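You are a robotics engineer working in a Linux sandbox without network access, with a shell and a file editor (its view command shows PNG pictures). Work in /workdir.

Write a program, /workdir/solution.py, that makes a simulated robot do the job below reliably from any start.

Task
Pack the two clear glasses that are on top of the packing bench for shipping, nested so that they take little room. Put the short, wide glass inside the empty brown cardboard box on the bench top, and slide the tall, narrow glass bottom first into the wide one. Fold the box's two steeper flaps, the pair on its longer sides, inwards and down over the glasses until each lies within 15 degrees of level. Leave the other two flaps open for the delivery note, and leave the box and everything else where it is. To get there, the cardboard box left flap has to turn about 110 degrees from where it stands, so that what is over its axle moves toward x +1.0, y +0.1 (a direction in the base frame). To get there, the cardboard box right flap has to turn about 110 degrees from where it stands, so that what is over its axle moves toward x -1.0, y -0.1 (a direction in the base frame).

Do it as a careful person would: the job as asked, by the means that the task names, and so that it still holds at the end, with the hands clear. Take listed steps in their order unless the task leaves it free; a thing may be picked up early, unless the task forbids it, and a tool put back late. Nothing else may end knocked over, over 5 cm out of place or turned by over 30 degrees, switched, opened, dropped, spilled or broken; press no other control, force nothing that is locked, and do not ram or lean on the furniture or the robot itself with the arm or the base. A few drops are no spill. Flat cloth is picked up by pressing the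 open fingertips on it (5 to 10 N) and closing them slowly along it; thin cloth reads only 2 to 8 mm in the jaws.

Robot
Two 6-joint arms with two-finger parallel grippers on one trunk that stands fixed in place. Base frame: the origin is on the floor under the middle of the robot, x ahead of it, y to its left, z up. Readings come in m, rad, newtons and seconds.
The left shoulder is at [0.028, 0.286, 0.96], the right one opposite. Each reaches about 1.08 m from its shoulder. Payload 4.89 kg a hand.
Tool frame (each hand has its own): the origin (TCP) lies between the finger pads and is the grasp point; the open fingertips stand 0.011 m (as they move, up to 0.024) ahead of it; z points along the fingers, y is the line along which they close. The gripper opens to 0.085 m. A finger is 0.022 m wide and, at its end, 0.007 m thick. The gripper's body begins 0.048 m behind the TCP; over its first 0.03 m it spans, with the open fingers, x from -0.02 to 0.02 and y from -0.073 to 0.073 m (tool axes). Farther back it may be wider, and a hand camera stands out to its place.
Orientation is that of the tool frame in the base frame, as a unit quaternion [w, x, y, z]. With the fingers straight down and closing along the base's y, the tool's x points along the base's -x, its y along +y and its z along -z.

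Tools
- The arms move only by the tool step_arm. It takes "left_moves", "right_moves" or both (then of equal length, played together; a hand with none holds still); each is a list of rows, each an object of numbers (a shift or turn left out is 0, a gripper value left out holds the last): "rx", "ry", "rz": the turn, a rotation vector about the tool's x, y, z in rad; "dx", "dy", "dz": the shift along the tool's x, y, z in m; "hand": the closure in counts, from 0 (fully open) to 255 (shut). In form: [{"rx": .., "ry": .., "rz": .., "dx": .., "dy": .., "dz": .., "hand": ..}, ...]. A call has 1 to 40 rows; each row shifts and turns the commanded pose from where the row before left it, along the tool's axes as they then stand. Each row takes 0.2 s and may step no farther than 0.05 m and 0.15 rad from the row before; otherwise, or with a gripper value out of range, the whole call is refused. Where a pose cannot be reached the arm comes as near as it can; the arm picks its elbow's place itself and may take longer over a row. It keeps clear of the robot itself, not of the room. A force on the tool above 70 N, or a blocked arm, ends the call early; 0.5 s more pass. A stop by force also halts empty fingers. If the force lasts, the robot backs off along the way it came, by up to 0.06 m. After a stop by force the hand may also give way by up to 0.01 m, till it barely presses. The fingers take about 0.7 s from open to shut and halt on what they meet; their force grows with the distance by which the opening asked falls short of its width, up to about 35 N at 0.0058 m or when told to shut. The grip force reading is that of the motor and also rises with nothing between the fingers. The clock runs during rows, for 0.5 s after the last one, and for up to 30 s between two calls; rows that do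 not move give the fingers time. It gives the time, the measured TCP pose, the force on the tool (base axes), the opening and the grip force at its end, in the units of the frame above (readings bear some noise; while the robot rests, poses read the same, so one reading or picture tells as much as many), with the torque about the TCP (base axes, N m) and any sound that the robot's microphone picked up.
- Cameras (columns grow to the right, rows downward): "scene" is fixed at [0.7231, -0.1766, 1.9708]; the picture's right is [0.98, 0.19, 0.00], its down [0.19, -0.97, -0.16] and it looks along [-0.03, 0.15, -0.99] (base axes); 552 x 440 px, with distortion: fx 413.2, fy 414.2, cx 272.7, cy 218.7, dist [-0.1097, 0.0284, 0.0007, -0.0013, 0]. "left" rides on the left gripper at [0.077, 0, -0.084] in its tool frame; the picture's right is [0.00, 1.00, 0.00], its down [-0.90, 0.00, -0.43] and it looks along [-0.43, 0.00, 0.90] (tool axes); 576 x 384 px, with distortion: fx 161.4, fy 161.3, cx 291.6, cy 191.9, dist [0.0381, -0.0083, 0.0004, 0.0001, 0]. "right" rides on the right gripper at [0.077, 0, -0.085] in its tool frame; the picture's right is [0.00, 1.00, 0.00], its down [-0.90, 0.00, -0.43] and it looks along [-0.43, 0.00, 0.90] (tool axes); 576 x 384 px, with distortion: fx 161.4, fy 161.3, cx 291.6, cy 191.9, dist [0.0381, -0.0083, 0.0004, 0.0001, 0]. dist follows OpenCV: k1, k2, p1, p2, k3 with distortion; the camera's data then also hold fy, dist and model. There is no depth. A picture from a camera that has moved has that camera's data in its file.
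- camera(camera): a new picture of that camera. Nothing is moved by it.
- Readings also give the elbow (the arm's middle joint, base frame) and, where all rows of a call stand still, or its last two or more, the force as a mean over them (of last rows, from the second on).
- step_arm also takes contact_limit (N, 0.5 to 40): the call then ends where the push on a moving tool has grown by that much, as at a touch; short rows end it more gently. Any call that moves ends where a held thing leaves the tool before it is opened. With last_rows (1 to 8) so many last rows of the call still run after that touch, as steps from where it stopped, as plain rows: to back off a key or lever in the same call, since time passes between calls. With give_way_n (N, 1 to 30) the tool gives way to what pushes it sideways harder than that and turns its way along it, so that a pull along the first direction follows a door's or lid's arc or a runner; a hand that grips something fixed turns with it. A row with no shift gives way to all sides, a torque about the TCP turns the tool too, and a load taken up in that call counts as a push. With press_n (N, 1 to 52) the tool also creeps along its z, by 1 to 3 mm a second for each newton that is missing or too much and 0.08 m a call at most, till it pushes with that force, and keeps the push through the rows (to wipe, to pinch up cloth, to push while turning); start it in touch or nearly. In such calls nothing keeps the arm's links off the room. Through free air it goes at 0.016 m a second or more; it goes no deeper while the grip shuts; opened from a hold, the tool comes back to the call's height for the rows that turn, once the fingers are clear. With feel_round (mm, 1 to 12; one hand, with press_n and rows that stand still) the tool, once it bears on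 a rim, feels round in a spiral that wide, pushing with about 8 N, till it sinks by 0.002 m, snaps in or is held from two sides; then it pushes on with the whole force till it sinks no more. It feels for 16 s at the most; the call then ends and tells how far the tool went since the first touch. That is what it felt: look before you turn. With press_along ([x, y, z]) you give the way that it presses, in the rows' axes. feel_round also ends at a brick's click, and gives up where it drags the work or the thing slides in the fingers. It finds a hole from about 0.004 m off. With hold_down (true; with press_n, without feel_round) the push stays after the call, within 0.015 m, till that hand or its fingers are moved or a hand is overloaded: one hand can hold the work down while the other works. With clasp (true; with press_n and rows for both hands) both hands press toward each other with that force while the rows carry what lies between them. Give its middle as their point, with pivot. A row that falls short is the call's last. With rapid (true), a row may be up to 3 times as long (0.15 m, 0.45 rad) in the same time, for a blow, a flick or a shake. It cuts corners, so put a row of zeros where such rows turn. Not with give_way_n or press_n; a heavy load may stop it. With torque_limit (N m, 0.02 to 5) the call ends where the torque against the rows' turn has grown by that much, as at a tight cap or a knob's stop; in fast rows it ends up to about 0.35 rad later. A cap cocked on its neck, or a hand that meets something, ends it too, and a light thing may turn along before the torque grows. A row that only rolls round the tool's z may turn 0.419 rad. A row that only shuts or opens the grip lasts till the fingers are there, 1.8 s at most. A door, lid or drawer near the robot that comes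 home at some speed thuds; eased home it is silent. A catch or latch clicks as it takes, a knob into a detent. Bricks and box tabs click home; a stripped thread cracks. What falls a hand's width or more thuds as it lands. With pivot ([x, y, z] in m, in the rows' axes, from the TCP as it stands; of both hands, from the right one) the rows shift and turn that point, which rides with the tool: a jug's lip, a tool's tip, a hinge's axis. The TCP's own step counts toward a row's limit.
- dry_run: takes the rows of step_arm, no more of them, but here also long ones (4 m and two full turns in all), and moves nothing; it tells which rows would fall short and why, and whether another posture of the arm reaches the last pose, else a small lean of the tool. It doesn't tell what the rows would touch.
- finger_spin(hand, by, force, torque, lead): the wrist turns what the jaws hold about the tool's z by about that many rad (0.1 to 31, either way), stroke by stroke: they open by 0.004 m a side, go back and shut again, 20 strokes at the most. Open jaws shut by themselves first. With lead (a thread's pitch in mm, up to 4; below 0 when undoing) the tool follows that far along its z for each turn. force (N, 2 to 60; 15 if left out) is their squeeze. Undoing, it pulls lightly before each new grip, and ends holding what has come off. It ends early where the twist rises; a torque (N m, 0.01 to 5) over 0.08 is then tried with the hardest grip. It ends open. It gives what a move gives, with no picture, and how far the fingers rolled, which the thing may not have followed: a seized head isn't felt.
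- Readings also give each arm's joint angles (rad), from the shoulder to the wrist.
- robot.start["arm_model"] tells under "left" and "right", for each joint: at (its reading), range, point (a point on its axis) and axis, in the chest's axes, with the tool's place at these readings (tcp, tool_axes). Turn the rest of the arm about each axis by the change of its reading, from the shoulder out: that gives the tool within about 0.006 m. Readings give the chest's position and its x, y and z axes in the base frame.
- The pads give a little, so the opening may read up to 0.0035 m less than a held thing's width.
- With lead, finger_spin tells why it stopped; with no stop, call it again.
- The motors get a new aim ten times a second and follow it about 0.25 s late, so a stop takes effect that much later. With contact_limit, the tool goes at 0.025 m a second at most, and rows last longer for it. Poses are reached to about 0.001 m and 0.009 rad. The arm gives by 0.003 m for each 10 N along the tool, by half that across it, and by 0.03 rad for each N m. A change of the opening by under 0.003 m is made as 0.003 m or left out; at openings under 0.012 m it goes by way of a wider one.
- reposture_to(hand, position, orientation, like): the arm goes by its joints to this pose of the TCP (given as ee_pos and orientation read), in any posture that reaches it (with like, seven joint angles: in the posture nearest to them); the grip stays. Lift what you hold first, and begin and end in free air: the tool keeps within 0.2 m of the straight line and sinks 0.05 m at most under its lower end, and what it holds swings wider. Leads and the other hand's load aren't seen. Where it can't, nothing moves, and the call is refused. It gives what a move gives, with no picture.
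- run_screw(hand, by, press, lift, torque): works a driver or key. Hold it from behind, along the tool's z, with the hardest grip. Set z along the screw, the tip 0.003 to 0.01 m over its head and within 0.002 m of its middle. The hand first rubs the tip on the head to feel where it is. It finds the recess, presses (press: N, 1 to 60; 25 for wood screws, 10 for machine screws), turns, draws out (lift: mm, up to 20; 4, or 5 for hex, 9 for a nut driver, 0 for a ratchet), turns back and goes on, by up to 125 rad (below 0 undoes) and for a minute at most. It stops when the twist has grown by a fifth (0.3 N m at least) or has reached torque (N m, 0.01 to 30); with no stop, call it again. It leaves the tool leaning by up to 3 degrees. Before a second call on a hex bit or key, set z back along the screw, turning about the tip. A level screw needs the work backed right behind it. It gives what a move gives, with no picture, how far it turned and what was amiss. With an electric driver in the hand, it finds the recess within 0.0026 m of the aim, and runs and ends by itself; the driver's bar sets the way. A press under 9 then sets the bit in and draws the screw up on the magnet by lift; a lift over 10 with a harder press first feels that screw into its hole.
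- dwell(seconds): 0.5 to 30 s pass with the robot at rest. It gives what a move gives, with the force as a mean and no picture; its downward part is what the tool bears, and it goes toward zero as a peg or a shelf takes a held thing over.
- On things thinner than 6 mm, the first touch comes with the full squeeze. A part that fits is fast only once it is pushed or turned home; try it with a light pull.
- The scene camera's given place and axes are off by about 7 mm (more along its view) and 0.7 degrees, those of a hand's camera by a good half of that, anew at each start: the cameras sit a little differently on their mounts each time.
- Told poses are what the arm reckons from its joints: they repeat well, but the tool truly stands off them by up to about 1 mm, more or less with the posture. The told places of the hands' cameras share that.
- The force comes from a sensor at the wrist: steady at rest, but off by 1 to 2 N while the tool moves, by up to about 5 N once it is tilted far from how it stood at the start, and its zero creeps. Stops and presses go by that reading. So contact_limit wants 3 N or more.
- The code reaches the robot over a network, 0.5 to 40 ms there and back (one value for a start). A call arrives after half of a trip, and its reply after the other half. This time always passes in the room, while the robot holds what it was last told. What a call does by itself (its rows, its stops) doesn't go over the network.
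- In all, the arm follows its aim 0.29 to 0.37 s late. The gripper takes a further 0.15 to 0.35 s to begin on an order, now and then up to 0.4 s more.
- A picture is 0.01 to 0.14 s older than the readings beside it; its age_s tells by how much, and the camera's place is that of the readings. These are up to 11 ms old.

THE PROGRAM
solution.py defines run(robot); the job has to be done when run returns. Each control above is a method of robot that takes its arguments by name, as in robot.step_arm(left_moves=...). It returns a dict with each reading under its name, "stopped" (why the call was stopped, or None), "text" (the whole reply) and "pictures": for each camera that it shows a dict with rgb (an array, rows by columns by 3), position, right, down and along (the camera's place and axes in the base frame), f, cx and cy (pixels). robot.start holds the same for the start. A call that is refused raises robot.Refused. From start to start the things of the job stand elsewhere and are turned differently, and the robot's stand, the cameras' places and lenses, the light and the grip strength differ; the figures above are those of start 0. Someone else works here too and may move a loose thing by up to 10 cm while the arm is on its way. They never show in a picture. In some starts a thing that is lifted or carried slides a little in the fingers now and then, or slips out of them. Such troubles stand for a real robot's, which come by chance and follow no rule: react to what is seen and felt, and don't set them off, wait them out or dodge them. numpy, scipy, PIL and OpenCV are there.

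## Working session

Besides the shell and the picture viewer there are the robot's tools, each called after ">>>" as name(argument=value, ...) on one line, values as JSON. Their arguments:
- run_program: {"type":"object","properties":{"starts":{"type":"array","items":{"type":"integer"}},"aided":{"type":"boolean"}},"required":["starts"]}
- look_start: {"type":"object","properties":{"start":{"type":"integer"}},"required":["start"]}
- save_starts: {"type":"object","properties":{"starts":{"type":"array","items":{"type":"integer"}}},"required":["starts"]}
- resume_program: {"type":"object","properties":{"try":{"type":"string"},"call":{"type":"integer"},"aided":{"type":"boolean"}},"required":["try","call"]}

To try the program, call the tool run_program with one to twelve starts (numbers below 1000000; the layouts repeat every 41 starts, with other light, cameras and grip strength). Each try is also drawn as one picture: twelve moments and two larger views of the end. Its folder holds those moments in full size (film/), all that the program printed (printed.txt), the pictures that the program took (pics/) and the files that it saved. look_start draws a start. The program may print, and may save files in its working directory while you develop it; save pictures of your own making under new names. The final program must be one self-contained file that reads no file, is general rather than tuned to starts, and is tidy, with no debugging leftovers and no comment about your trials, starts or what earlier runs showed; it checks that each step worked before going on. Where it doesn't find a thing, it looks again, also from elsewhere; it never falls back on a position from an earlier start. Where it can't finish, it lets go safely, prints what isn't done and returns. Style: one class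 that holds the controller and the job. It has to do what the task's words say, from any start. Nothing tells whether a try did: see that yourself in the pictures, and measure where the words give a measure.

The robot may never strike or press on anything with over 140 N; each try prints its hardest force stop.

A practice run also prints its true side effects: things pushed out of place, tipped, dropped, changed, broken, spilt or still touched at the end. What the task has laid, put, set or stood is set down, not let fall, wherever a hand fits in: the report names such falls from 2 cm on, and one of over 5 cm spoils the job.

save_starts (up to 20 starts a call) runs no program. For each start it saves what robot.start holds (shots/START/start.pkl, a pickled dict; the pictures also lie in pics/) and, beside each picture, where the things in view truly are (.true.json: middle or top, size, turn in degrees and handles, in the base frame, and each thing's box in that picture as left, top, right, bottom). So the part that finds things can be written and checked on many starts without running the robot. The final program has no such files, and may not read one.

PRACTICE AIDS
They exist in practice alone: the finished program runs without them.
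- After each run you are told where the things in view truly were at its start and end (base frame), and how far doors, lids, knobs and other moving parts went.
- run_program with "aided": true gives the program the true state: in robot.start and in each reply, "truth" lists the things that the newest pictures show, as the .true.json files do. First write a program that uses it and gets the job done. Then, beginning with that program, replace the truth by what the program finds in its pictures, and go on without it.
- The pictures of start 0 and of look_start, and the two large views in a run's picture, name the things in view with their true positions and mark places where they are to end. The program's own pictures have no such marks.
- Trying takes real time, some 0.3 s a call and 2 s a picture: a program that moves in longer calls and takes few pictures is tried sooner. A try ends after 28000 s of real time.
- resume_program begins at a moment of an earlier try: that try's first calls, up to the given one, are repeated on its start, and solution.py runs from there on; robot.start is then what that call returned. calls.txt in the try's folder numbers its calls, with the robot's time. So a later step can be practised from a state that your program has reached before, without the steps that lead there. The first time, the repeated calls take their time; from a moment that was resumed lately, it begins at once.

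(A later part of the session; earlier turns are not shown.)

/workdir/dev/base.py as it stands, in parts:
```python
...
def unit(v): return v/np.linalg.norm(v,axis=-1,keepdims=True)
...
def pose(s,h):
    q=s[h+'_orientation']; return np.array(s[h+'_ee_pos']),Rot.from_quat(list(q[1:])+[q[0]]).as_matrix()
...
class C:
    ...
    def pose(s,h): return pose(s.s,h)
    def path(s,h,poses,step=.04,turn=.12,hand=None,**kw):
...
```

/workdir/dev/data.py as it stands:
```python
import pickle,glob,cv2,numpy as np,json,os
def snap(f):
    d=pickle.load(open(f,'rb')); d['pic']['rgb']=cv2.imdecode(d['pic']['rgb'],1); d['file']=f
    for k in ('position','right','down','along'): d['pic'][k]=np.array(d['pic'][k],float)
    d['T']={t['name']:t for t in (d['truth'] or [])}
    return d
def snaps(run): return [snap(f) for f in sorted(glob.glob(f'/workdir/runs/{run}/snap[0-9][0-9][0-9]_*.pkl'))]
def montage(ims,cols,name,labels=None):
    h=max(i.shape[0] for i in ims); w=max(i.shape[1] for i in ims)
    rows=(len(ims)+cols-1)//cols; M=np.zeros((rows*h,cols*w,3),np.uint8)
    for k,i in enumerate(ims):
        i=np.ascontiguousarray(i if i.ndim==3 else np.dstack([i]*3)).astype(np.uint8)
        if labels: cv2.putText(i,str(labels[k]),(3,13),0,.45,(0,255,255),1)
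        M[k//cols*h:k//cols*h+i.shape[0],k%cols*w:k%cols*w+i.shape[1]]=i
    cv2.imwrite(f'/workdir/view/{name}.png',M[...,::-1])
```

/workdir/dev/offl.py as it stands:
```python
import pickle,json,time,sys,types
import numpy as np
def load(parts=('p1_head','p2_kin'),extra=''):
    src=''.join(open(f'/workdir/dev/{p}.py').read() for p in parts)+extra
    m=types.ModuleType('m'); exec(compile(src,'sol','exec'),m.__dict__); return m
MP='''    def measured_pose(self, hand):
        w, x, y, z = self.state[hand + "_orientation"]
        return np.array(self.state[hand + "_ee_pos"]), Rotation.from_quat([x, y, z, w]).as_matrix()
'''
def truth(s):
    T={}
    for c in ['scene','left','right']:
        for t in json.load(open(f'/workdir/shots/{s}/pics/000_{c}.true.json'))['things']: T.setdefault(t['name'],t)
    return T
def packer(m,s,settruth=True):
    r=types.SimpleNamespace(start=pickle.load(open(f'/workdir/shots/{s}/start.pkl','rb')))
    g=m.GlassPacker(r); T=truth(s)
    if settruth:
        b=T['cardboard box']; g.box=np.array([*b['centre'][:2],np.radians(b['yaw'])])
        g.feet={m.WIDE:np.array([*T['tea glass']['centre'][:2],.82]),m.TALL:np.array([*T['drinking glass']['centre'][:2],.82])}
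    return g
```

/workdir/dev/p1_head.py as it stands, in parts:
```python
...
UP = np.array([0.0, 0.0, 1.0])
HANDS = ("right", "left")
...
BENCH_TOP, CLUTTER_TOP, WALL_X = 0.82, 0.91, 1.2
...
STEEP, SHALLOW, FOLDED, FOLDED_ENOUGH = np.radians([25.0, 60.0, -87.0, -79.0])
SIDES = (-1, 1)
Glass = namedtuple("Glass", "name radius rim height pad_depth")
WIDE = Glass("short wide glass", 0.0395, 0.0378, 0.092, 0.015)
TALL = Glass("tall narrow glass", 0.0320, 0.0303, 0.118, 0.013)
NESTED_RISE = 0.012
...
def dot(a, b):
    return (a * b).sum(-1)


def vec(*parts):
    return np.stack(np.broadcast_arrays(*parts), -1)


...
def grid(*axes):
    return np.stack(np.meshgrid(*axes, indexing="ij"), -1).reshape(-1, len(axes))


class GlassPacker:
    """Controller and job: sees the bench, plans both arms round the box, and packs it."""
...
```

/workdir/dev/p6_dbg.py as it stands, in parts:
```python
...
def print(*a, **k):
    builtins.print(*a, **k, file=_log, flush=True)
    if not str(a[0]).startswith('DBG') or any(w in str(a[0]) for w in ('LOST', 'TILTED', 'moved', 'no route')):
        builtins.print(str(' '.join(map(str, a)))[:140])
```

View /workdir/view/m.png

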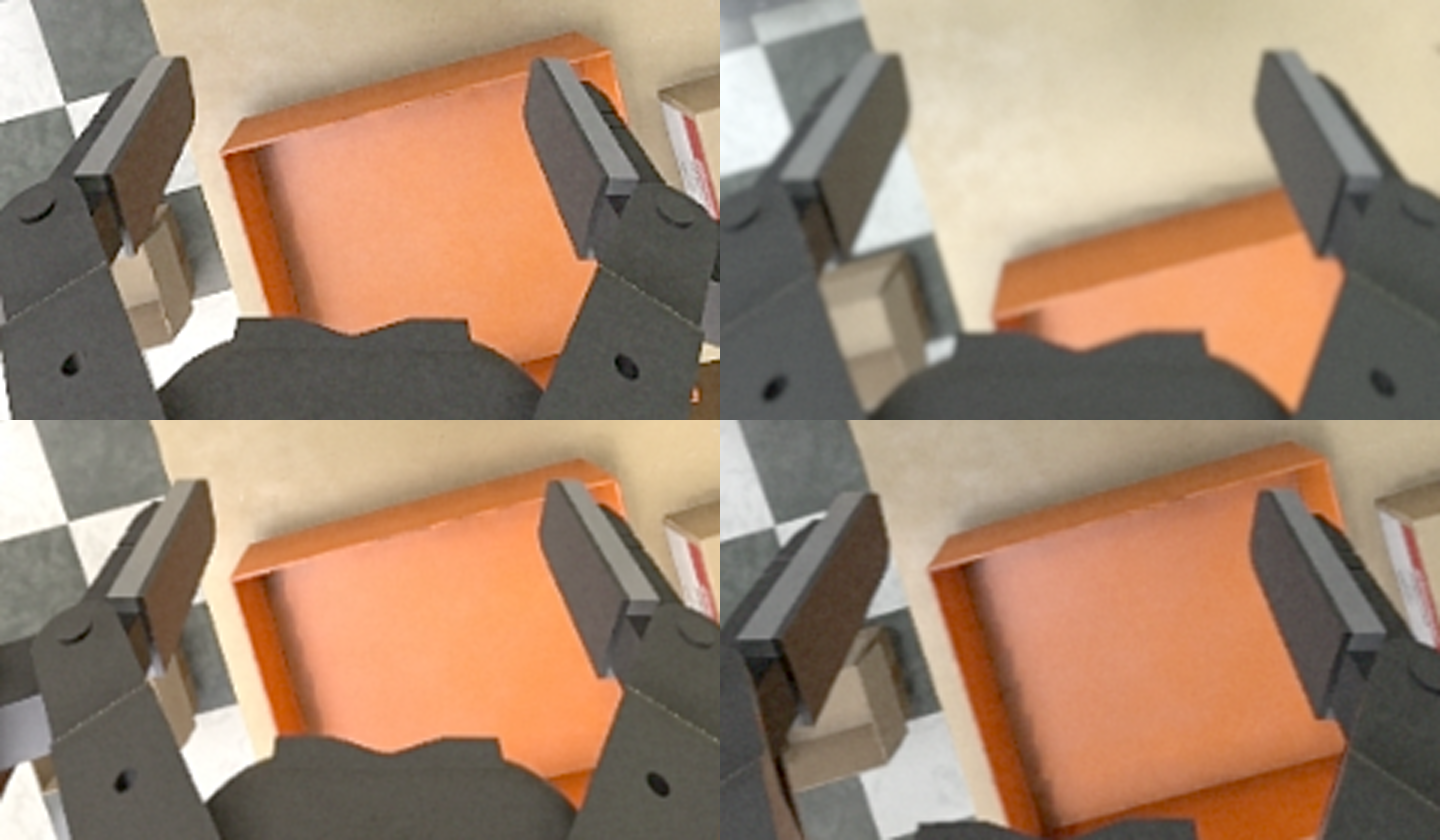

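```bash
cd /workdir/dev; cat > v0.py <<'EOF'
from offl import *
from data import *
m=load(extra=MP); globals().update({k:v for k,v in m.__dict__.items() if not k.startswith('__')})
View=namedtuple('View','position axes lens edges lines')
def maps(rgb,g0=0.02,s0=0.012):
    shade=np.log(rgb.astype(np.float32)+12)
    def d(img,s,dx,dy): return ndimage.gaussian_filter(img,(s,s,0)[:img.ndim],order=(dy,dx,0)[:img.ndim],mode='nearest')
    gx,gy=d(shade,1.0,1,0),d(shade,1.0,0,1)
    a,b,t=[cv2.GaussianBlur(v.mean(-1),(0,0),0.7) for v in (gx*gx-gy*gy,2*gx*gy,gx*gx+gy*gy)]
    g=np.sqrt(t)+1e-6
    edges=np.dstack([a,b])/(g*(g+g0))[...,None]
    grey=shade.mean(-1)
    xx,yy,xy=d(grey,1.2,2,0),d(grey,1.2,0,2),d(grey,1.2,1,1)
    a,b=xx-yy,2*xy; r=np.hypot(a,b)+1e-9
    s=np.maximum((xx+yy+r)/2-0.5*np.hypot(d(grey,1.2,1,0),d(grey,1.2,0,1)),0)
    lines=np.dstack([a,b])*(s/(s+s0)/r)[...,None]
    return edges,lines
def view(c,**k):
    return View(np.array(c['position']),np.c_[c['right'],c['down'],c['along']],(c['f'],c['fy'],c['cx'],c['cy'],*c['dist'][:4]),*maps(c['rgb'],**k))
def project(view,points):
    local=(points-view.position).astype(np.float32)@view.axes.astype(np.float32)
    depth=np.maximum(local[...,2],1e-3); x,y=local[...,0]/depth,local[...,1]/depth
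    fx,fy,cx,cy,k1,k2,p1,p2=map(float,view.lens)
    r2=np.minimum(x*x+y*y,5); g=1+r2*(k1+k2*r2)+2*(p1*y+p2*x).clip(-.01,.01)
    return fx*(x*g+p2*r2)+cx,fy*(y*g+p1*r2)+cy
def agree(view,field,curves):
    x,y=project(view,curves)
    dx,dy=np.diff(x),np.diff(y); n=len(x)
    got=cv2.remap(field,(x[...,1:]-dx/2).reshape(n,-1),(y[...,1:]-dy/2).reshape(n,-1),cv2.INTER_LINEAR).reshape(*dx.shape,2)
    return (got[...,0]*(dy*dy-dx*dx)-2*got[...,1]*dx*dy)/(dx*dx+dy*dy+1e-6)
G=dict(hu=.102,hv=.122,zs=.993,zf=.997,ls=.122,lf=.12,ws=.122,wf=.102)
def boards(flaps=(STEEP,STEEP),G=G):
    out=[]
    for k,side in enumerate(SIDES):
        for o,al,half,w,z,L,ang in ((np.array([side,0,0.]),np.array([0,1.,0]),G['hu'],G['ws'],G['zs'],G['ls'],flaps[k]),(np.array([0,side,0.]),np.array([1.,0,0]),G['hv'],G['wf'],G['zf'],G['lf'],SHALLOW)):
            c=o*half+z*UP-al*w
            out.append((c,2*w*al,L*(np.sin(ang)*o+np.cos(ang)*UP)))
            out.append((c,2*w*al,(BENCH_TOP-z)*UP))
    return np.array(out)
def outlines(B,n=6):
    c,a,b=B[:,0],B[:,1],B[:,2]
    P=np.stack([c,c+a,c+a+b,c+b,c],1)
    return np.linspace(P[:,:-1],P[:,1:],n+1,axis=2)   # board, edge, n+1, 3
def place(boxes,local):
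    boxes=np.atleast_2d(boxes); c,s=np.cos(boxes[:,2]),np.sin(boxes[:,2]); o=0*c
    R=np.array([[c,s,o],[-s,c,o],[o,o,o+1]]).transpose(2,0,1)
    return (local.reshape(-1,3)@R+np.c_[boxes[:,:2],o][:,None]).reshape(len(boxes),*local.shape)
def hidden(eye,pts,box,B):
    c=place(box,B[:,0])[0]; a,b=(place([0,0,box[2]],B[:,k])[0] for k in (1,2)); n=np.cross(a,b)
    ray=pts[...,None,:]-eye; t=dot(c-eye,n)/(dot(ray,n)+1e-12); q=eye+t[...,None]*ray-c
    return ((t>0)&((1-t)*np.linalg.norm(ray,axis=-1)>.008)&(np.abs(dot(q,a)/dot(a,a)-.5)<.5)&(np.abs(dot(q,b)/dot(b,b)-.5)<.5)).any(-1)
class S: random=np.random.default_rng(0)
def search(*a,**k): return GlassPacker.search(S,*a,**k)
def tbox(T): b=T['cardboard box']; return np.array([*b['centre'][:2],np.radians(b['yaw'])])
def berr(b,t): return np.r_[(b[:2]-t[:2])*1e3,(np.degrees(b[2]-t[2])+90)%180-90].round(1)
def scenes():
    for s in range(20):
        yield f's{s}',pickle.load(open(f'/workdir/shots/{s}/start.pkl','rb'))['pictures']['scene'],truth(s)
    for f in sorted(glob.glob('/workdir/runs/00[456]*/snap001_scene.pkl')):
        d=snap(f); yield f.split('/')[3][4:],d['pic'],d['T']
EOF
cat > v1.py <<'EOF'
from v0 import *
L=outlines(boards(),4)[::2].reshape(-1,5,3).astype(np.float32)
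C=grid(np.arange(.62,1.12,.0125),np.arange(-.5,.5,.0125),np.radians(np.arange(0,180,5))).astype(np.float32)
for i,(n,c,T) in enumerate(scenes()):
    if i%2!=int(sys.argv[1]): continue
    t=time.time(); v=view(c); E=cv2.GaussianBlur(v.edges,(0,0),1.8)
    sc=np.concatenate([agree(v,E,place(k,L)).mean((1,2)) for k in np.array_split(C,40)])
    tb=tbox(T); res=[]; live=np.ones(len(C),bool)
    for k in range(4):
        j=np.where(live,sc,-9).argmax()
        live&=(np.hypot(*(C[:,:2]-C[j,:2]).T)>.03)|(np.abs(np.sin(C[:,2]-C[j,2]))>.25)
        b,co=search(lambda B:-agree(v,v.edges,place(B,L)).mean((1,2)),C[j:j+1].astype(float),np.array([.008,.008,.05]),rounds=8,count=100)
        res.append((round(float(-co),2),round(float(sc[j]),2),berr(b,tb)))
    print(n,res[0],[r[:2] for r in res[1:]],round(time.time()-t,1))
EOF
export OMP_NUM_THREADS=1; python3 v1.py 0 > a.txt & python3 v1.py 1 > b.txt; wait; cat a.txt b.txt
```

```text
s0 (0.66, 0.43, array([  0.3, -12.7,   0.1])) [(0.3, 0.21), (0.31, 0.21), (0.29, 0.21)] 0.4
s2 (0.6, 0.34, array([1.2, 0.7, 0.5])) [(0.27, 0.2), (0.24, 0.19), (0.26, 0.19)] 0.4
s4 (0.58, 0.38, array([1.8, 4.6, 1.1])) [(0.32, 0.26), (0.3, 0.23), (0.29, 0.23)] 0.4
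s6 (0.61, 0.47, array([-1.9, -6. , -0.2])) [(0.35, 0.26), (0.27, 0.22), (0.3, 0.21)] 0.4
s8 (0.69, 0.44, array([-3.4, -3.9,  0.5])) [(0.31, 0.23), (0.27, 0.2), (0.24, 0.2)] 0.4
s10 (0.61, 0.37, array([2.9, 8.7, 1.2])) [(0.34, 0.24), (0.29, 0.21), (0.33, 0.2)] 0.4
s12 (0.58, 0.29, array([ -2. , -10.4,   1. ])) [(0.26, 0.22), (0.26, 0.21), (0.23, 0.19)] 0.4
s14 (0.68, 0.54, array([ 1. , -4.8, -0.4])) [(0.31, 0.23), (0.33, 0.22), (0.34, 0.21)] 0.4
s16 (0.56, 0.37, array([ 3. , -2.3, -0.6])) [(0.31, 0.23), (0.26, 0.21), (0.26, 0.21)] 0.4
s18 (0.66, 0.47, array([-16.3,  -3. ,  -1.1])) [(0.33, 0.23), (0.33, 0.22), (0.22, 0.19)] 0.4
start3 (0.52, 0.34, array([-0.2, -0.4,  0.5])) [(0.26, 0.21), (0.21, 0.18), (0.26, 0.18)] 0.4
start1 (0.66, 0.38, array([ 7.9, -8.1,  0.5])) [(0.29, 0.22), (0.25, 0.2), (0.28, 0.2)] 0.4
start11 (0.56, 0.41, array([-10.5, -11.3,   0.5])) [(0.26, 0.2), (0.3, 0.2), (0.3, 0.19)] 0.4
start13 (0.67, 0.48, array([-1.1,  3.4, -0.2])) [(0.3, 0.23), (0.3, 0.21), (0.29, 0.21)] 0.4
start15 (0.65, 0.43, array([-4.1, 21.2,  0.9])) [(0.33, 0.24), (0.31, 0.23), (0.29, 0.21)] 0.4
start5 (0.69, 0.44, array([-18.1,   0.8,   0.5])) [(0.36, 0.26), (0.28, 0.22), (0.3, 0.22)] 0.4
start8 (0.7, 0.45, array([-3.1, -4. ,  0.5])) [(0.3, 0.23), (0.26, 0.2), (0.31, 0.2)] 0.4
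start16 (0.54, 0.35, array([ 3.6, -2.4, -0.6])) [(0.33, 0.22), (0.28, 0.21), (0.27, 0.2)] 0.4
start18 (0.7, 0.49, array([-16.2,  -3. ,  -1.2])) [(0.33, 0.23), (0.3, 0.22), (0.25, 0.19)] 0.4
start41 (0.66, 0.31, array([11.4,  2.8, -1.4])) [(0.34, 0.26), (0.33, 0.23), (0.3, 0.22)] 0.4
start45 (0.66, 0.39, array([-6.4,  1.6,  0.4])) [(0.31, 0.23), (0.3, 0.22), (0.32, 0.22)] 0.4
start50 (0.64, 0.38, array([-3.9,  4.3, -0.9])) [(0.33, 0.25), (0.33, 0.23), (0.28, 0.21)] 0.4
start56 (0.61, 0.37, array([-17.5, -13.6,   0.5])) [(0.25, 0.2), (0.27, 0.18), (0.32, 0.18)] 0.4
s1 (0.64, 0.37, array([ 7.6, -8.1,  0.6])) [(0.29, 0.22), (0.27, 0.2), (0.26, 0.2)] 0.4
s3 (0.55, 0.35, array([ 0.8, -0.8,  0.7])) [(0.26, 0.2), (0.22, 0.18), (0.2, 0.18)] 0.4
s5 (0.65, 0.42, array([-18.2,   0.3,   0.4])) [(0.44, 0.25), (0.26, 0.23), (0.29, 0.23)] 0.4
s7 (0.56, 0.36, array([ 2.5, 16.1, -0.7])) [(0.26, 0.22), (0.25, 0.22), (0.3, 0.22)] 0.4
s9 (0.61, 0.39, array([ -2.4, -13.2,  -0.7])) [(0.35, 0.27), (0.29, 0.22), (0.27, 0.22)] 0.4
s11 (0.59, 0.42, array([ -9.9, -11.5,   0.5])) [(0.27, 0.2), (0.46, 0.19), (0.27, 0.19)] 0.4
s13 (0.66, 0.46, array([-1.7,  3.3, -0.2])) [(0.3, 0.23), (0.28, 0.22), (0.3, 0.21)] 0.4
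s15 (0.63, 0.42, array([-3.9, 21.2,  0.7])) [(0.33, 0.24), (0.3, 0.22), (0.27, 0.22)] 0.4
s17 (0.64, 0.38, array([ 9. , -7.3, -0.5])) [(0.33, 0.23), (0.29, 0.2), (0.29, 0.19)] 0.4
s19 (0.66, 0.44, array([10.3, -5.1,  0.7])) [(0.31, 0.23), (0.35, 0.22), (0.32, 0.2)] 0.4
start4 (0.61, 0.39, array([3.3, 3.6, 1.2])) [(0.34, 0.27), (0.3, 0.22), (0.3, 0.22)] 0.4
start10 (0.58, 0.35, array([3.6, 9.2, 1.1])) [(0.35, 0.24), (0.27, 0.21), (0.26, 0.21)] 0.4
start12 (0.58, 0.28, array([ -2.3, -10.3,   0.9])) [(0.27, 0.22), (0.27, 0.21), (0.24, 0.2)] 0.4
start14 (0.69, 0.55, array([ 0.8, -4.9, -0.4])) [(0.31, 0.24), (0.34, 0.23), (0.35, 0.21)] 0.4
start2 (0.58, 0.34, array([0.9, 0.8, 0.3])) [(0.26, 0.21), (0.27, 0.2), (0.27, 0.2)] 0.4
start6 (0.64, 0.49, array([-1.8, -5.8, -0.3])) [(0.36, 0.27), (0.27, 0.23), (0.3, 0.22)] 0.4
start9 (0.63, 0.39, array([ -2.2, -13.2,  -0.7])) [(0.34, 0.27), (0.28, 0.22), (0.43, 0.21)] 0.4
start17 (0.66, 0.41, array([ 6.4, -7.9, -0.6])) [(0.33, 0.23), (0.3, 0.2), (0.59, 0.2)] 0.4
start19 (0.63, 0.43, array([10.2, -4.9,  0.5])) [(0.35, 0.22), (0.29, 0.21), (0.31, 0.2)] 0.4
start44 (0.56, 0.4, array([-2.8, -9.1, -0.8])) [(0.29, 0.23), (0.26, 0.2), (0.3, 0.19)] 0.4
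start48 (0.51, 0.35, array([ 5.2,  7.3, -0.2])) [(0.3, 0.22), (0.35, 0.21), (0.3, 0.19)] 0.4
start52 (0.68, 0.46, array([10.2,  0.8,  0.6])) [(0.36, 0.25), (0.33, 0.24), (0.35, 0.24)] 0.4
start60 (0.56, 0.44, array([ 0.1, 16.9, -1.4])) [(0.3, 0.22), (0.35, 0.21), (0.29, 0.2)] 0.4
```

```bash
cd /workdir/dev; cat >> v0.py <<'EOF'
M0=np.array([.077,0,-.085]); R0=Rotation.from_rotvec([-.3488,-.3493,1.5425]).as_matrix()
def pads(y=.0427,th=.0073,x=.011,z0=-.0265,z1=.011):
    out=[]
    for s in SIDES:
        P=np.array([(x,y,z0),(x,y,z1),(x,y+th,z1),(x,y+th,z0),(x,y,z0)])*[1,s,1]; Q=np.array([(x,y,z1),(-x,y,z1),(-x,y,z0)])*[1,s,1]
        out+=[np.linspace(a,b,9) for L in (P,Q) for a,b in zip(L[:-1],L[1:])]
    return np.array(out)
def calibrate(v,E,P):
    tv=v._replace(position=M0,axes=R0)
    Eb=cv2.GaussianBlur(E,(0,0),1.5)
    seeds=grid(*[np.arange(-.009,.0091,.001)]*3)
    s,_=search(lambda X:-agree(tv,Eb,P-X[:,None,None]).mean((1,2)),seeds,.001,rounds=3,count=100)
    return search(lambda X:-agree(tv,E,P-X[:,None,None]).mean((1,2)),s[None],.001,rounds=10,count=150)
RUNS=sorted(os.path.basename(r) for r in glob.glob('/workdir/runs/00[456]*'))
def ring(r,n=48): a=np.linspace(0,2*np.pi,n+1); return vec(r*np.cos(a),r*np.sin(a),0)
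NAMES={WIDE:'tea glass',TALL:'drinking glass'}
EOF
cat > v2.py <<'EOF'
from v0 import *
from base import pose
np.set_printoptions(precision=1,suppress=True,linewidth=170)
out={}
for r in RUNS[int(sys.argv[1])::2]:
    SS=snaps(r)
    for h in HANDS:
        O=[s for s in SS if s['name']==h and s['state'][h+'_finger_gap']>.084]
        if not O: continue
        V=[view(s['pic']) for s in O]
        one=np.array([np.r_[calibrate(v,v.edges,pads())[0]] for v in V[:3]])*1e3
        X,c=calibrate(V[0],np.mean([v.edges for v in V],0),pads()); out[r,h]=X
        line=f'{r[4:]:8s} {h:5s} {X*1e3} {-c:.2f} dev {np.abs(one-X*1e3).max(0)}'
        for s,v in zip(O,V):
            if s['tag']!='hover': continue
            p,R=pose(s['state'],h)
            g=min([g for g in NAMES if NAMES[g] in s['T']],key=lambda g:np.linalg.norm(np.array(s['T'][NAMES[g]]['centre'][:2])-p[:2]))
            top=np.array([*s['T'][NAMES[g]]['centre'][:2],BENCH_TOP+g.height])
            if np.linalg.norm((top-p)[:2])>.03: continue
            for mode,vv in (('cam',v._replace(position=v.position+v.axes@R0.T@X)),('read',v._replace(position=p+R@(M0+X),axes=R@R0)),('aim',v._replace(position=s['aim'][h][0]+s['aim'][h][1]@(M0+X),axes=s['aim'][h][1]@R0))):
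                d,c=search(lambda D:-agree(vv,vv.lines,top+D[:,None]+ring(g.rim)).mean(1),grid(*[np.arange(-.006,.0061,.001)]*3),.001,rounds=8,count=100)
                out.setdefault((mode,g.name),[]).append(np.r_[(d*[1,1,0])@R[:,:2]*1e3,d[2]*1e3,-c*100])
        print(line)
pickle.dump(out,open(f'cal{sys.argv[1]}.pkl','wb'))
EOF
export OMP_NUM_THREADS=1; python3 v2.py 0 > a.txt & python3 v2.py 1 > b.txt; wait; cat a.txt b.txt; python3 -c "
import pickle,numpy as np
np.set_printoptions(precision=2,suppress=True)
A=[pickle.load(open(f'cal{k}.pkl','rb')) for k in (0,1)]
for k in A[0]:
    if k[0] in ('cam','read','aim'):
        L=np.array(A[0][k]+A[1][k]); print(k,len(L),L.mean(0),L.std(0),np.abs(L).max(0),L[:,3].min())
X=np.array([v for a in A for k,v in a.items() if k[0][0]=='0'])*1e3; print(X.mean(0),X.std(0))
"
```

```text
start3   right [-3.3 -1.9 -0. ] 0.63 dev [0.7 0.8 2.7]
start3   left  [-0.4 -1.6 -6.3] 0.62 dev [0.6 0.2 2.1]
start1   right [ 0.9 -0.8 -1.7] 0.67 dev [0.6 0.3 0.5]
start1   left  [-2.5 -0.3  3. ] 0.63 dev [1.  0.4 1.2]
start11  right [-3.2  2.3  5.9] 0.62 dev [0.3 0.1 0.3]
start13  right [-1.6  1.6  2.9] 0.64 dev [0.8 0.3 1.2]
start13  left  [ 0.9 -1.3  3.9] 0.61 dev [0.8 0.2 1.1]
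start15  right [ 0.6 -0.9 -0.2] 0.63 dev [0.6 0.4 0.7]
start5   right [ 2.4  0.3 -0.6] 0.64 dev [0.1 0.5 0.1]
start5   left  [2.2 0.5 0.8] 0.60 dev [0.5 0.3 2. ]
start8   right [-2.7 -2.7  4.2] 0.64 dev [0.7 0.3 0.2]
start8   left  [ 1.  -2.5 -6.2] 0.62 dev [0.5 0.6 2.4]
start16  right [ 4.8  1.9 -2.5] 0.58 dev [0.9 0.  2.5]
start18  right [ 3.7 -2.1 -3.6] 0.63 dev [0.7 0.3 1. ]
start18  left  [-0.4  2.3 -5.4] 0.62 dev [0.4 0.4 1.2]
start41  right [ 7.1 -2.8 -4. ] 0.65 dev [0.4 0.2 0.7]
start41  left  [-2.5  1.2  3.6] 0.61 dev [0.4 0.3 1.7]
start45  right [ 9.7 -1.8 -2. ] 0.66 dev [0.5 0.1 0.7]
start45  left  [ 0.6 -1.2  0.7] 0.62 dev [1.  0.4 1.3]
start50  right [ 2.  -0.4  1.6] 0.64 dev [0.4 0.4 0.7]
start50  left  [-1.6  0.4 -2.5] 0.65 dev [0.4 0.2 2.2]
start56  right [ 1.6 -3.4  9.6] 0.62 dev [2.6 0.8 1.9]
start4   right [ 0.  -1.4  2. ] 0.64 dev [0.6 0.4 1.1]
start4   left  [ 6.1 -3.9 -7.6] 0.61 dev [0.8 0.2 1.9]
start10  right [-7.6  0.4  5.3] 0.63 dev [0.9 0.2 1.3]
start12  right [-0.6  3.2  9.7] 0.65 dev [1.  0.2 0.9]
start12  left  [-0.7  0.7 -3.3] 0.60 dev [1.3 0.2 1.9]
start14  right [-3.4 -0.9  7.6] 0.65 dev [0.2 0.1 0.3]
start2   right [ 1.8 -2.1  3.7] 0.62 dev [1.8 0.1 1.7]
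start2   left  [0.5 1.5 3.3] 0.61 dev [0.4 0.2 0.3]
start6   right [ 2.6 -1.5  3.3] 0.64 dev [0.3 0.2 0.7]
start9   right [0.1 1.3 8.3] 0.66 dev [0.5 0.3 0.6]
start9   left  [-3.7  3.4  9.8] 0.63 dev [0.3 0.2 0.1]
start17  right [0.4 0.7 1.7] 0.65 dev [0.8 0.4 1.3]
start17  left  [-1.   3.3 -5.8] 0.62 dev [0.6 0.3 0.5]
start19  right [ 2.2 -3.1  2. ] 0.58 dev [1.1 0.3 2.8]
start44  right [-4.2 -1.4  2.9] 0.60 dev [0.4 0.6 2.5]
start44  left  [ 2.8 -0.7  0.4] 0.62 dev [1.2 0.2 1.4]
start48  right [1.1 3.5 8. ] 0.61 dev [0.4 0.5 0.8]
start52  right [-3.4 -2.7 -0.8] 0.61 dev [0.2 0.5 0.2]
start60  right [-0.8 -3.  -2.2] 0.61 dev [1.7 0.3 1.2]
('cam', 'short wide glass') 39 [ 1.54 -0.16  1.01 81.6 ] [1.04 0.63 1.24 8.92] [ 3.92  1.57  3.18 92.91] 57.127315521240234
('read', 'short wide glass') 39 [ 1.45 -0.24  1.01 81.6 ] [0.91 0.45 1.1  8.89] [ 3.75  1.11  3.31 92.95] 57.145423889160156
('aim', 'short wide glass') 39 [ 1.59 -0.33  1.03 81.51] [0.92 0.62 1.28 9.03] [ 3.52  2.28  3.21 92.85] 56.721473693847656
('cam', 'tall narrow glass') 31 [-0.59 -0.01 -3.   86.08] [0.69 0.79 1.2  5.63] [ 2.08  2.37  6.24 94.87] 70.97247314453125
('read', 'tall narrow glass') 31 [-0.48 -0.16 -2.8  86.08] [0.64 0.58 0.92 5.65] [ 2.    1.71  5.53 94.81] 70.92144775390625
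('aim', 'tall narrow glass') 31 [-0.49 -0.17 -2.74 86.04] [0.73 0.68 1.08 5.65] [ 2.57  1.88  6.31 94.83] 71.09259033203125
[ 0.28 -0.39  1.21] [3.2  2.02 4.58]
```

```bash
cd /workdir/dev; cat > v3.py <<'EOF'
from v0 import *
np.set_printoptions(precision=2,suppress=True,linewidth=170)
cal={**pickle.load(open('cal0.pkl','rb')),**pickle.load(open('cal1.pkl','rb'))}
res=[]
for r in RUNS[int(sys.argv[1])::2]:
    SS=snaps(r)
    for h in HANDS:
        O=[s for s in SS if s['name']==h and s['state'][h+'_finger_gap']>.084]
        if not O: continue
        V=[view(s['pic']) for s in O]; E=np.mean([v.edges for v in V],0); tv=V[0]._replace(position=M0,axes=R0)
        x0=np.r_[cal[r,h],.0073,.011,-.0265]
        f=lambda X:-agree(tv,E,np.array([pads(th=x[3],x=x[4],z0=x[5])-x[:3] for x in X])).mean((1,2))
        x,c=search(f,x0[None],.0007,rounds=16,count=60,shrink=.85); res.append(np.r_[(x-np.r_[cal[r,h],0,0,0])*1e3,-c])
print(np.mean(res,0),np.std(res,0))
EOF
export OMP_NUM_THREADS=1; python3 v3.py 0 > a.txt & python3 v3.py 1 > b.txt; wait; cat a.txt b.txt
```

```text
[ -0.36   0.05   1.31   5.94  10.82 -24.51   0.69] [0.35 0.16 0.61 0.36 0.31 0.36 0.02]
[ -0.39   0.03   1.27   6.08  10.68 -24.67   0.69] [0.37 0.14 0.59 0.35 0.24 0.68 0.03]
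```

```bash
cd /workdir/dev; sed -i 's/def pads(y=.0427,th=.0073,x=.011,z0=-.0265,z1=.011)/def pads(y=.0427,th=.006,x=.0108,z0=-.0246,z1=.011)/; s/seeds=grid(\*\[np.arange(-.009,.0091,.001)\]\*3)/seeds=grid(*[np.arange(-.014,.0141,.0014)]*3)/' v0.py
cat > v2.py <<'EOF'
from v0 import *
from base import pose
np.set_printoptions(precision=1,suppress=True,linewidth=170)
out={}
for r in RUNS[int(sys.argv[1])::2]:
    SS=snaps(r)
    for h in HANDS:
        O=[s for s in SS if s['name']==h and s['state'][h+'_finger_gap']>.084]
        if not O: continue
        V=[view(s['pic']) for s in O]
        one=np.array([np.r_[calibrate(v,np.mean([w.edges for w in V[:k+1]],0),pads())[0]] for k,v in enumerate(V[:3])])*1e3
        X,c=calibrate(V[0],np.mean([v.edges for v in V],0),pads()); out[r,h]=X
        out.setdefault(('read','dev'),[]).append(np.r_[np.abs(one-X*1e3).max(0),-c*100])
        for s,v in zip(O,V):
            if s['tag'] not in ('hover','glance'): continue
            p,R=pose(s['state'],h)
            G_=[g for g in NAMES if NAMES[g] in s['T'] and s['T'][NAMES[g]]['foot_top_z'][0]<.822]
            if not G_: continue
            g=min(G_,key=lambda g:np.linalg.norm(np.array(s['T'][NAMES[g]]['centre'][:2])-p[:2]))
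            top=np.array([*s['T'][NAMES[g]]['centre'][:2],BENCH_TOP+g.height])
            if np.linalg.norm((top-p)[:2])>.06: continue
            vv=v._replace(position=p+R@(M0+X),axes=R@R0)
            d,c=search(lambda D:-agree(vv,vv.lines,top+(D*[1,1,0])[:,None]+ring(1)*(g.rim+D[:,2,None,None])).mean(1),grid(*[np.arange(-.006,.0061,.001)]*2,[-.001,0,.001]),.0007,rounds=8,count=100)
            hd=unit(R[:,0]*[1,1,0])
            if -c>.5: out.setdefault(('read',s['tag'],g.name),[]).append(np.r_[d@hd*1e3,(d*[1,1,0])@R[:,1]*1e3,(g.rim+d[2])*1e3,-c*100])
pickle.dump(out,open(f'cal{sys.argv[1]}.pkl','wb'))
EOF
cat > v2b.py <<'EOF'
import pickle,numpy as np
np.set_printoptions(precision=2,suppress=True)
A=[pickle.load(open(f'cal{k}.pkl','rb')) for k in (0,1)]
for k in A[0]:
    if k[0] in ('cam','read','aim'):
        L=np.array(A[0][k]+A[1][k]); print(k,len(L),L.mean(0),L.std(0),np.abs(L).max(0),L[:,3].min())
X=np.array([v for a in A for k,v in a.items() if k[0][0]=='0'])*1e3; print(X.mean(0),X.std(0))
EOF
export OMP_NUM_THREADS=1; python3 v2.py 0 > a.txt & python3 v2.py 1 > b.txt; wait; cat a.txt b.txt; python3 v2b.py
```

```text
('read', 'dev') 41 [ 0.18  0.12  0.31 69.02] [0.13 0.1  0.33 2.14] [ 0.61  0.41  1.75 73.09] 63.70037078857422
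('read', 'glance', 'short wide glass') 22 [ 1.97 -0.55 38.03 81.57] [0.79 0.99 0.26 7.03] [ 2.92  2.09 38.66 89.74] 62.58720016479492
('read', 'hover', 'short wide glass') 41 [ 1.7  -0.13 37.73 80.61] [0.71 0.52 0.29 9.71] [ 3.1   1.63 38.67 92.94] 57.11473846435547
('read', 'hover', 'tall narrow glass') 31 [ 1.08 -0.13 29.35 86.08] [0.51 0.54 0.17 5.65] [ 2.31  1.58 29.62 94.84] 70.92798614501953
('read', 'glance', 'tall narrow glass') 11 [ 0.81  0.04 29.48 81.11] [0.66 0.6  0.21 4.55] [ 1.78  1.35 29.8  90.03] 71.13185119628906
[-0.21 -0.35  2.6 ] [3.04 1.99 4.33]
```

```bash
cd /workdir/dev; sed -i 's/z0=-.0246,z1=.011)/z0=-.027,z1=.0086)/' v0.py; export OMP_NUM_THREADS=1; python3 v2.py 0 > a.txt & python3 v2.py 1 > b.txt; wait; cat a.txt b.txt; python3 v2b.py
cat > v4.py <<'EOF'
from v0 import *
from base import pose
np.set_printoptions(precision=1,suppress=True,linewidth=170)
cal={**pickle.load(open('cal0.pkl','rb')),**pickle.load(open('cal1.pkl','rb'))}
D=[]
for r in RUNS:
    for s in snaps(r):
        h=s['name']; T=s['T']
        if h=='scene' or 'cardboard box' not in T or s['tag'] not in('survey','glance'): continue
        fl=[T.get(f'cardboard box {n} flap',{'now':None})['now'] for n in ('left','right')]
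        if None in fl or min(fl)<20: continue
        p,R=pose(s['state'],h); v=view(s['pic'])._replace(position=p+R@(M0+cal[r,h]),axes=R@R0,lines=None)
        if v.position[2]<1.2: continue
        D.append((v,tbox(T)))
print(len(D))
# per-edge offsets: profile of response when an edge is shifted
B=boards(); O=outlines(B,8); names=['steep','swall','shallow','fwall']
vis=[~hidden(v.position,place(b,(O[:,:,1:]+O[:,:,:-1])/2)[0],b,B) for v,b in D]
sh=np.arange(-6,6.1,1)*1e-3
for k in range(4):
    for e in range(4):
        prof=np.zeros(len(sh)); prof2=np.zeros(len(sh)); n=0
        for (v,b),V in zip(D,vis):
            for kk in (k,k+4):
                c,a,bb=B[kk]; out=[-unit(bb),unit(a),unit(bb),-unit(a)][e]; nn=unit(np.cross(a,bb)); nn=nn*np.sign(dot(nn,(c+a/2)*[1,1,0]))
                W=place(b,O[kk,e]+sh[:,None,None]*out)[0]; x,y=project(v,W[6]); ok=V[kk,e]&((x>0)&(x<576)&(y>0)&(y<230))[1:]
                prof+=(agree(v,v.edges,W)*ok).sum(1); n+=ok.sum()
                prof2+=(agree(v,v.edges,place(b,O[kk,e]+sh[:,None,None]*nn)[0])*ok).sum(1)
        print(f'{names[k]:8s}',e,n,(prof/max(n,1)*100).round().astype(int),'|',(prof2/max(n,1)*100).round().astype(int))
EOF
python3 v4.py
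```

```text
('read', 'dev') 41 [ 0.19  0.12  0.31 69.02] [0.13 0.09 0.33 2.14] [ 0.67  0.41  1.75 73.07] 63.71685791015625
('read', 'glance', 'short wide glass') 22 [ 0.72 -0.43 38.45 81.56] [0.75 0.92 0.34 7.03] [ 1.81  2.19 39.36 89.7 ] 62.574493408203125
('read', 'hover', 'short wide glass') 41 [ 0.04 -0.13 38.4  80.62] [0.65 0.5  0.36 9.71] [ 1.43  1.05 39.39 92.96] 57.180381774902344
('read', 'hover', 'tall narrow glass') 31 [-0.45 -0.13 29.86 86.08] [0.52 0.55 0.15 5.65] [ 1.62  1.62 30.14 94.86] 70.87127685546875
('read', 'glance', 'tall narrow glass') 11 [-0.44  0.   29.8  81.11] [0.54 0.77 0.11 4.55] [ 1.55  1.47 30.03 90.05] 71.12915802001953
[-0.2  -0.35  0.19] [3.03 2.   4.32]
83
steep    0 1114 [39 45 51 56 60 62 63 63 61 59 55 51 47] | [47 52 57 60 63 64 63 61 57 52 46 39 33]
steep    1 959 [54 55 52 48 41 35 29 24 20 17 15 13 11] | [15 16 18 21 23 26 29 32 34 35 35 34 33]
steep    2 822 [25 31 38 45 49 51 51 49 43 34 25 17 13] | [43 48 52 54 54 53 51 50 49 46 40 32 26]
steep    3 935 [52 53 51 47 41 35 29 24 20 16 14 12 10] | [13 15 17 20 23 26 29 32 34 35 35 35 34]
swall    0 1114 [54 57 59 61 62 63 63 63 63 62 60 59 56] | [40 46 51 57 61 63 63 61 55 48 40 31 24]
swall    1 868 [42 44 45 46 47 48 48 48 47 47 46 45 44] | [42 44 46 47 48 48 48 48 47 46 45 44 43]
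swall    2 1032 [41 41 41 41 41 41 41 41 41 41 41 41 40] | [32 34 36 38 39 40 41 41 41 40 39 38 37]
swall    3 863 [47 49 50 51 51 52 52 52 51 50 49 48 47] | [46 48 50 51 52 52 52 51 51 49 48 47 45]
shallow  0 1115 [36 47 57 66 72 76 77 76 72 67 59 51 43] | [74 75 76 77 77 78 77 77 76 74 73 71 68]
shallow  1 902 [37 45 52 57 59 58 54 48 39 31 23 17 12] | [42 45 48 50 52 53 54 54 54 53 51 49 47]
shallow  2 795 [ 8 12 17 24 33 42 51 57 57 51 40 29 21] | [53 54 55 55 54 53 51 49 47 44 42 39 37]
shallow  3 996 [35 43 51 56 58 58 55 49 42 33 25 18 13] | [42 45 48 50 52 54 55 56 56 55 54 52 49]
fwall    0 1115 [65 68 71 73 75 77 77 77 76 75 73 70 67] | [45 54 62 69 73 76 77 76 72 66 58 49 39]
fwall    1 847 [40 42 44 45 45 45 44 43 42 41 40 40 39] | [41 41 42 43 43 44 44 45 44 44 43 42 41]
fwall    2 971 [37 37 37 37 37 37 36 36 36 35 35 35 34] | [25 27 29 31 33 35 36 37 37 37 36 35 34]
fwall    3 892 [43 46 48 49 50 51 51 51 50 49 48 47 46] | [47 49 50 50 51 51 51 50 50 48 47 47 46]
```

```bash
cd /workdir/dev; sed -i 's/G=dict(hu=.102,hv=.122,zs=.993,zf=.997,ls=.122,lf=.12,ws=.122,wf=.102)/G=dict(hu=.102,hv=.122,zs=.993,zf=.997,ls=.122,lf=.122,ws=.116,wf=.1005)/' v0.py; sed -i 's/0.0395, 0.0378/0.0395, 0.0384/; s/0.0320, 0.0303/0.0320, 0.0299/' p1_head.py
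cat > v5.py <<'EOF'
from v0 import *
from base import pose
cal={**pickle.load(open('cal0.pkl','rb')),**pickle.load(open('cal1.pkl','rb'))}
hs=np.arange(-.004,.124,.002); rs=np.arange(.02,.044,.0005); acc={}
for r in RUNS:
    for s in snaps(r):
        h=s['name']
        if h=='scene' or s['held'] is None: continue
        g=WIDE if 'wide' in s['held'][0] else TALL; T=s['T'].get(NAMES[g])
        if T is None: continue
        p,R=pose(s['state'],h); tilt,foot=s['held'][1:]; up=np.array([np.sin(tilt),0,-np.cos(tilt)])
        if np.abs(np.array(T['centre'])-(p+R@(foot+up*g.height/2))).max()>.0016: continue
        v=view(s['pic'])._replace(position=M0+cal[r,h],axes=R0)
        A=np.array([[np.cos(tilt),0,np.sin(tilt)],[0,1,0],up])
        P=foot+(rs[None,:,None,None]*ring(1)+hs[:,None,None,None]*UP)@A
        acc.setdefault((g.name,s['tag']),[]).append([agree(v,f,P).mean(-1) for f in (v.edges,v.lines)])
ims=[];lab=[]
for k in sorted(acc):
    for j,n in enumerate(('edge','line')):
        a=np.mean(acc[k],0)[j]; ims.append(cv2.resize((a[::-1]/.7*255).clip(0,255).astype(np.uint8),None,fx=5,fy=5,interpolation=0)); lab.append(k[0][:5]+' '+k[1]+' '+n)
        lo=a[:14]; i,l=np.unravel_index(lo.argmax(),lo.shape); print(k,n,len(acc[k]),'low peak',hs[i].round(3),rs[l].round(4),lo.max().round(2),'top',a[14:].max().round(2))
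montage(ims,6,'m',lab)
EOF
python3 v5.py
```

```text
('short wide glass', 'above') edge 28 low peak 0.004 0.035 0.6 top 0.69
('short wide glass', 'above') line 28 low peak 0.012 0.0315 0.27 top 0.31
('short wide glass', 'glance') edge 27 low peak 0.004 0.0345 0.6 top 0.73
('short wide glass', 'glance') line 27 low peak 0.006 0.034 0.3 top 0.39
('short wide glass', 'gripped') edge 39 low peak 0.014 0.033 0.48 top 0.73
('short wide glass', 'gripped') line 39 low peak 0.0 0.037 0.22 top 0.38
('tall narrow glass', 'above') edge 26 low peak 0.006 0.0295 0.43 top 0.71
('tall narrow glass', 'above') line 26 low peak 0.004 0.032 0.21 top 0.38
('tall narrow glass', 'glance') edge 27 low peak 0.016 0.031 0.35 top 0.76
('tall narrow glass', 'glance') line 27 low peak 0.018 0.0345 0.12 top 0.4
('tall narrow glass', 'gripped') edge 30 low peak 0.02 0.031 0.25 top 0.79
('tall narrow glass', 'gripped') line 30 low peak 0.022 0.0285 0.09 top 0.47
```

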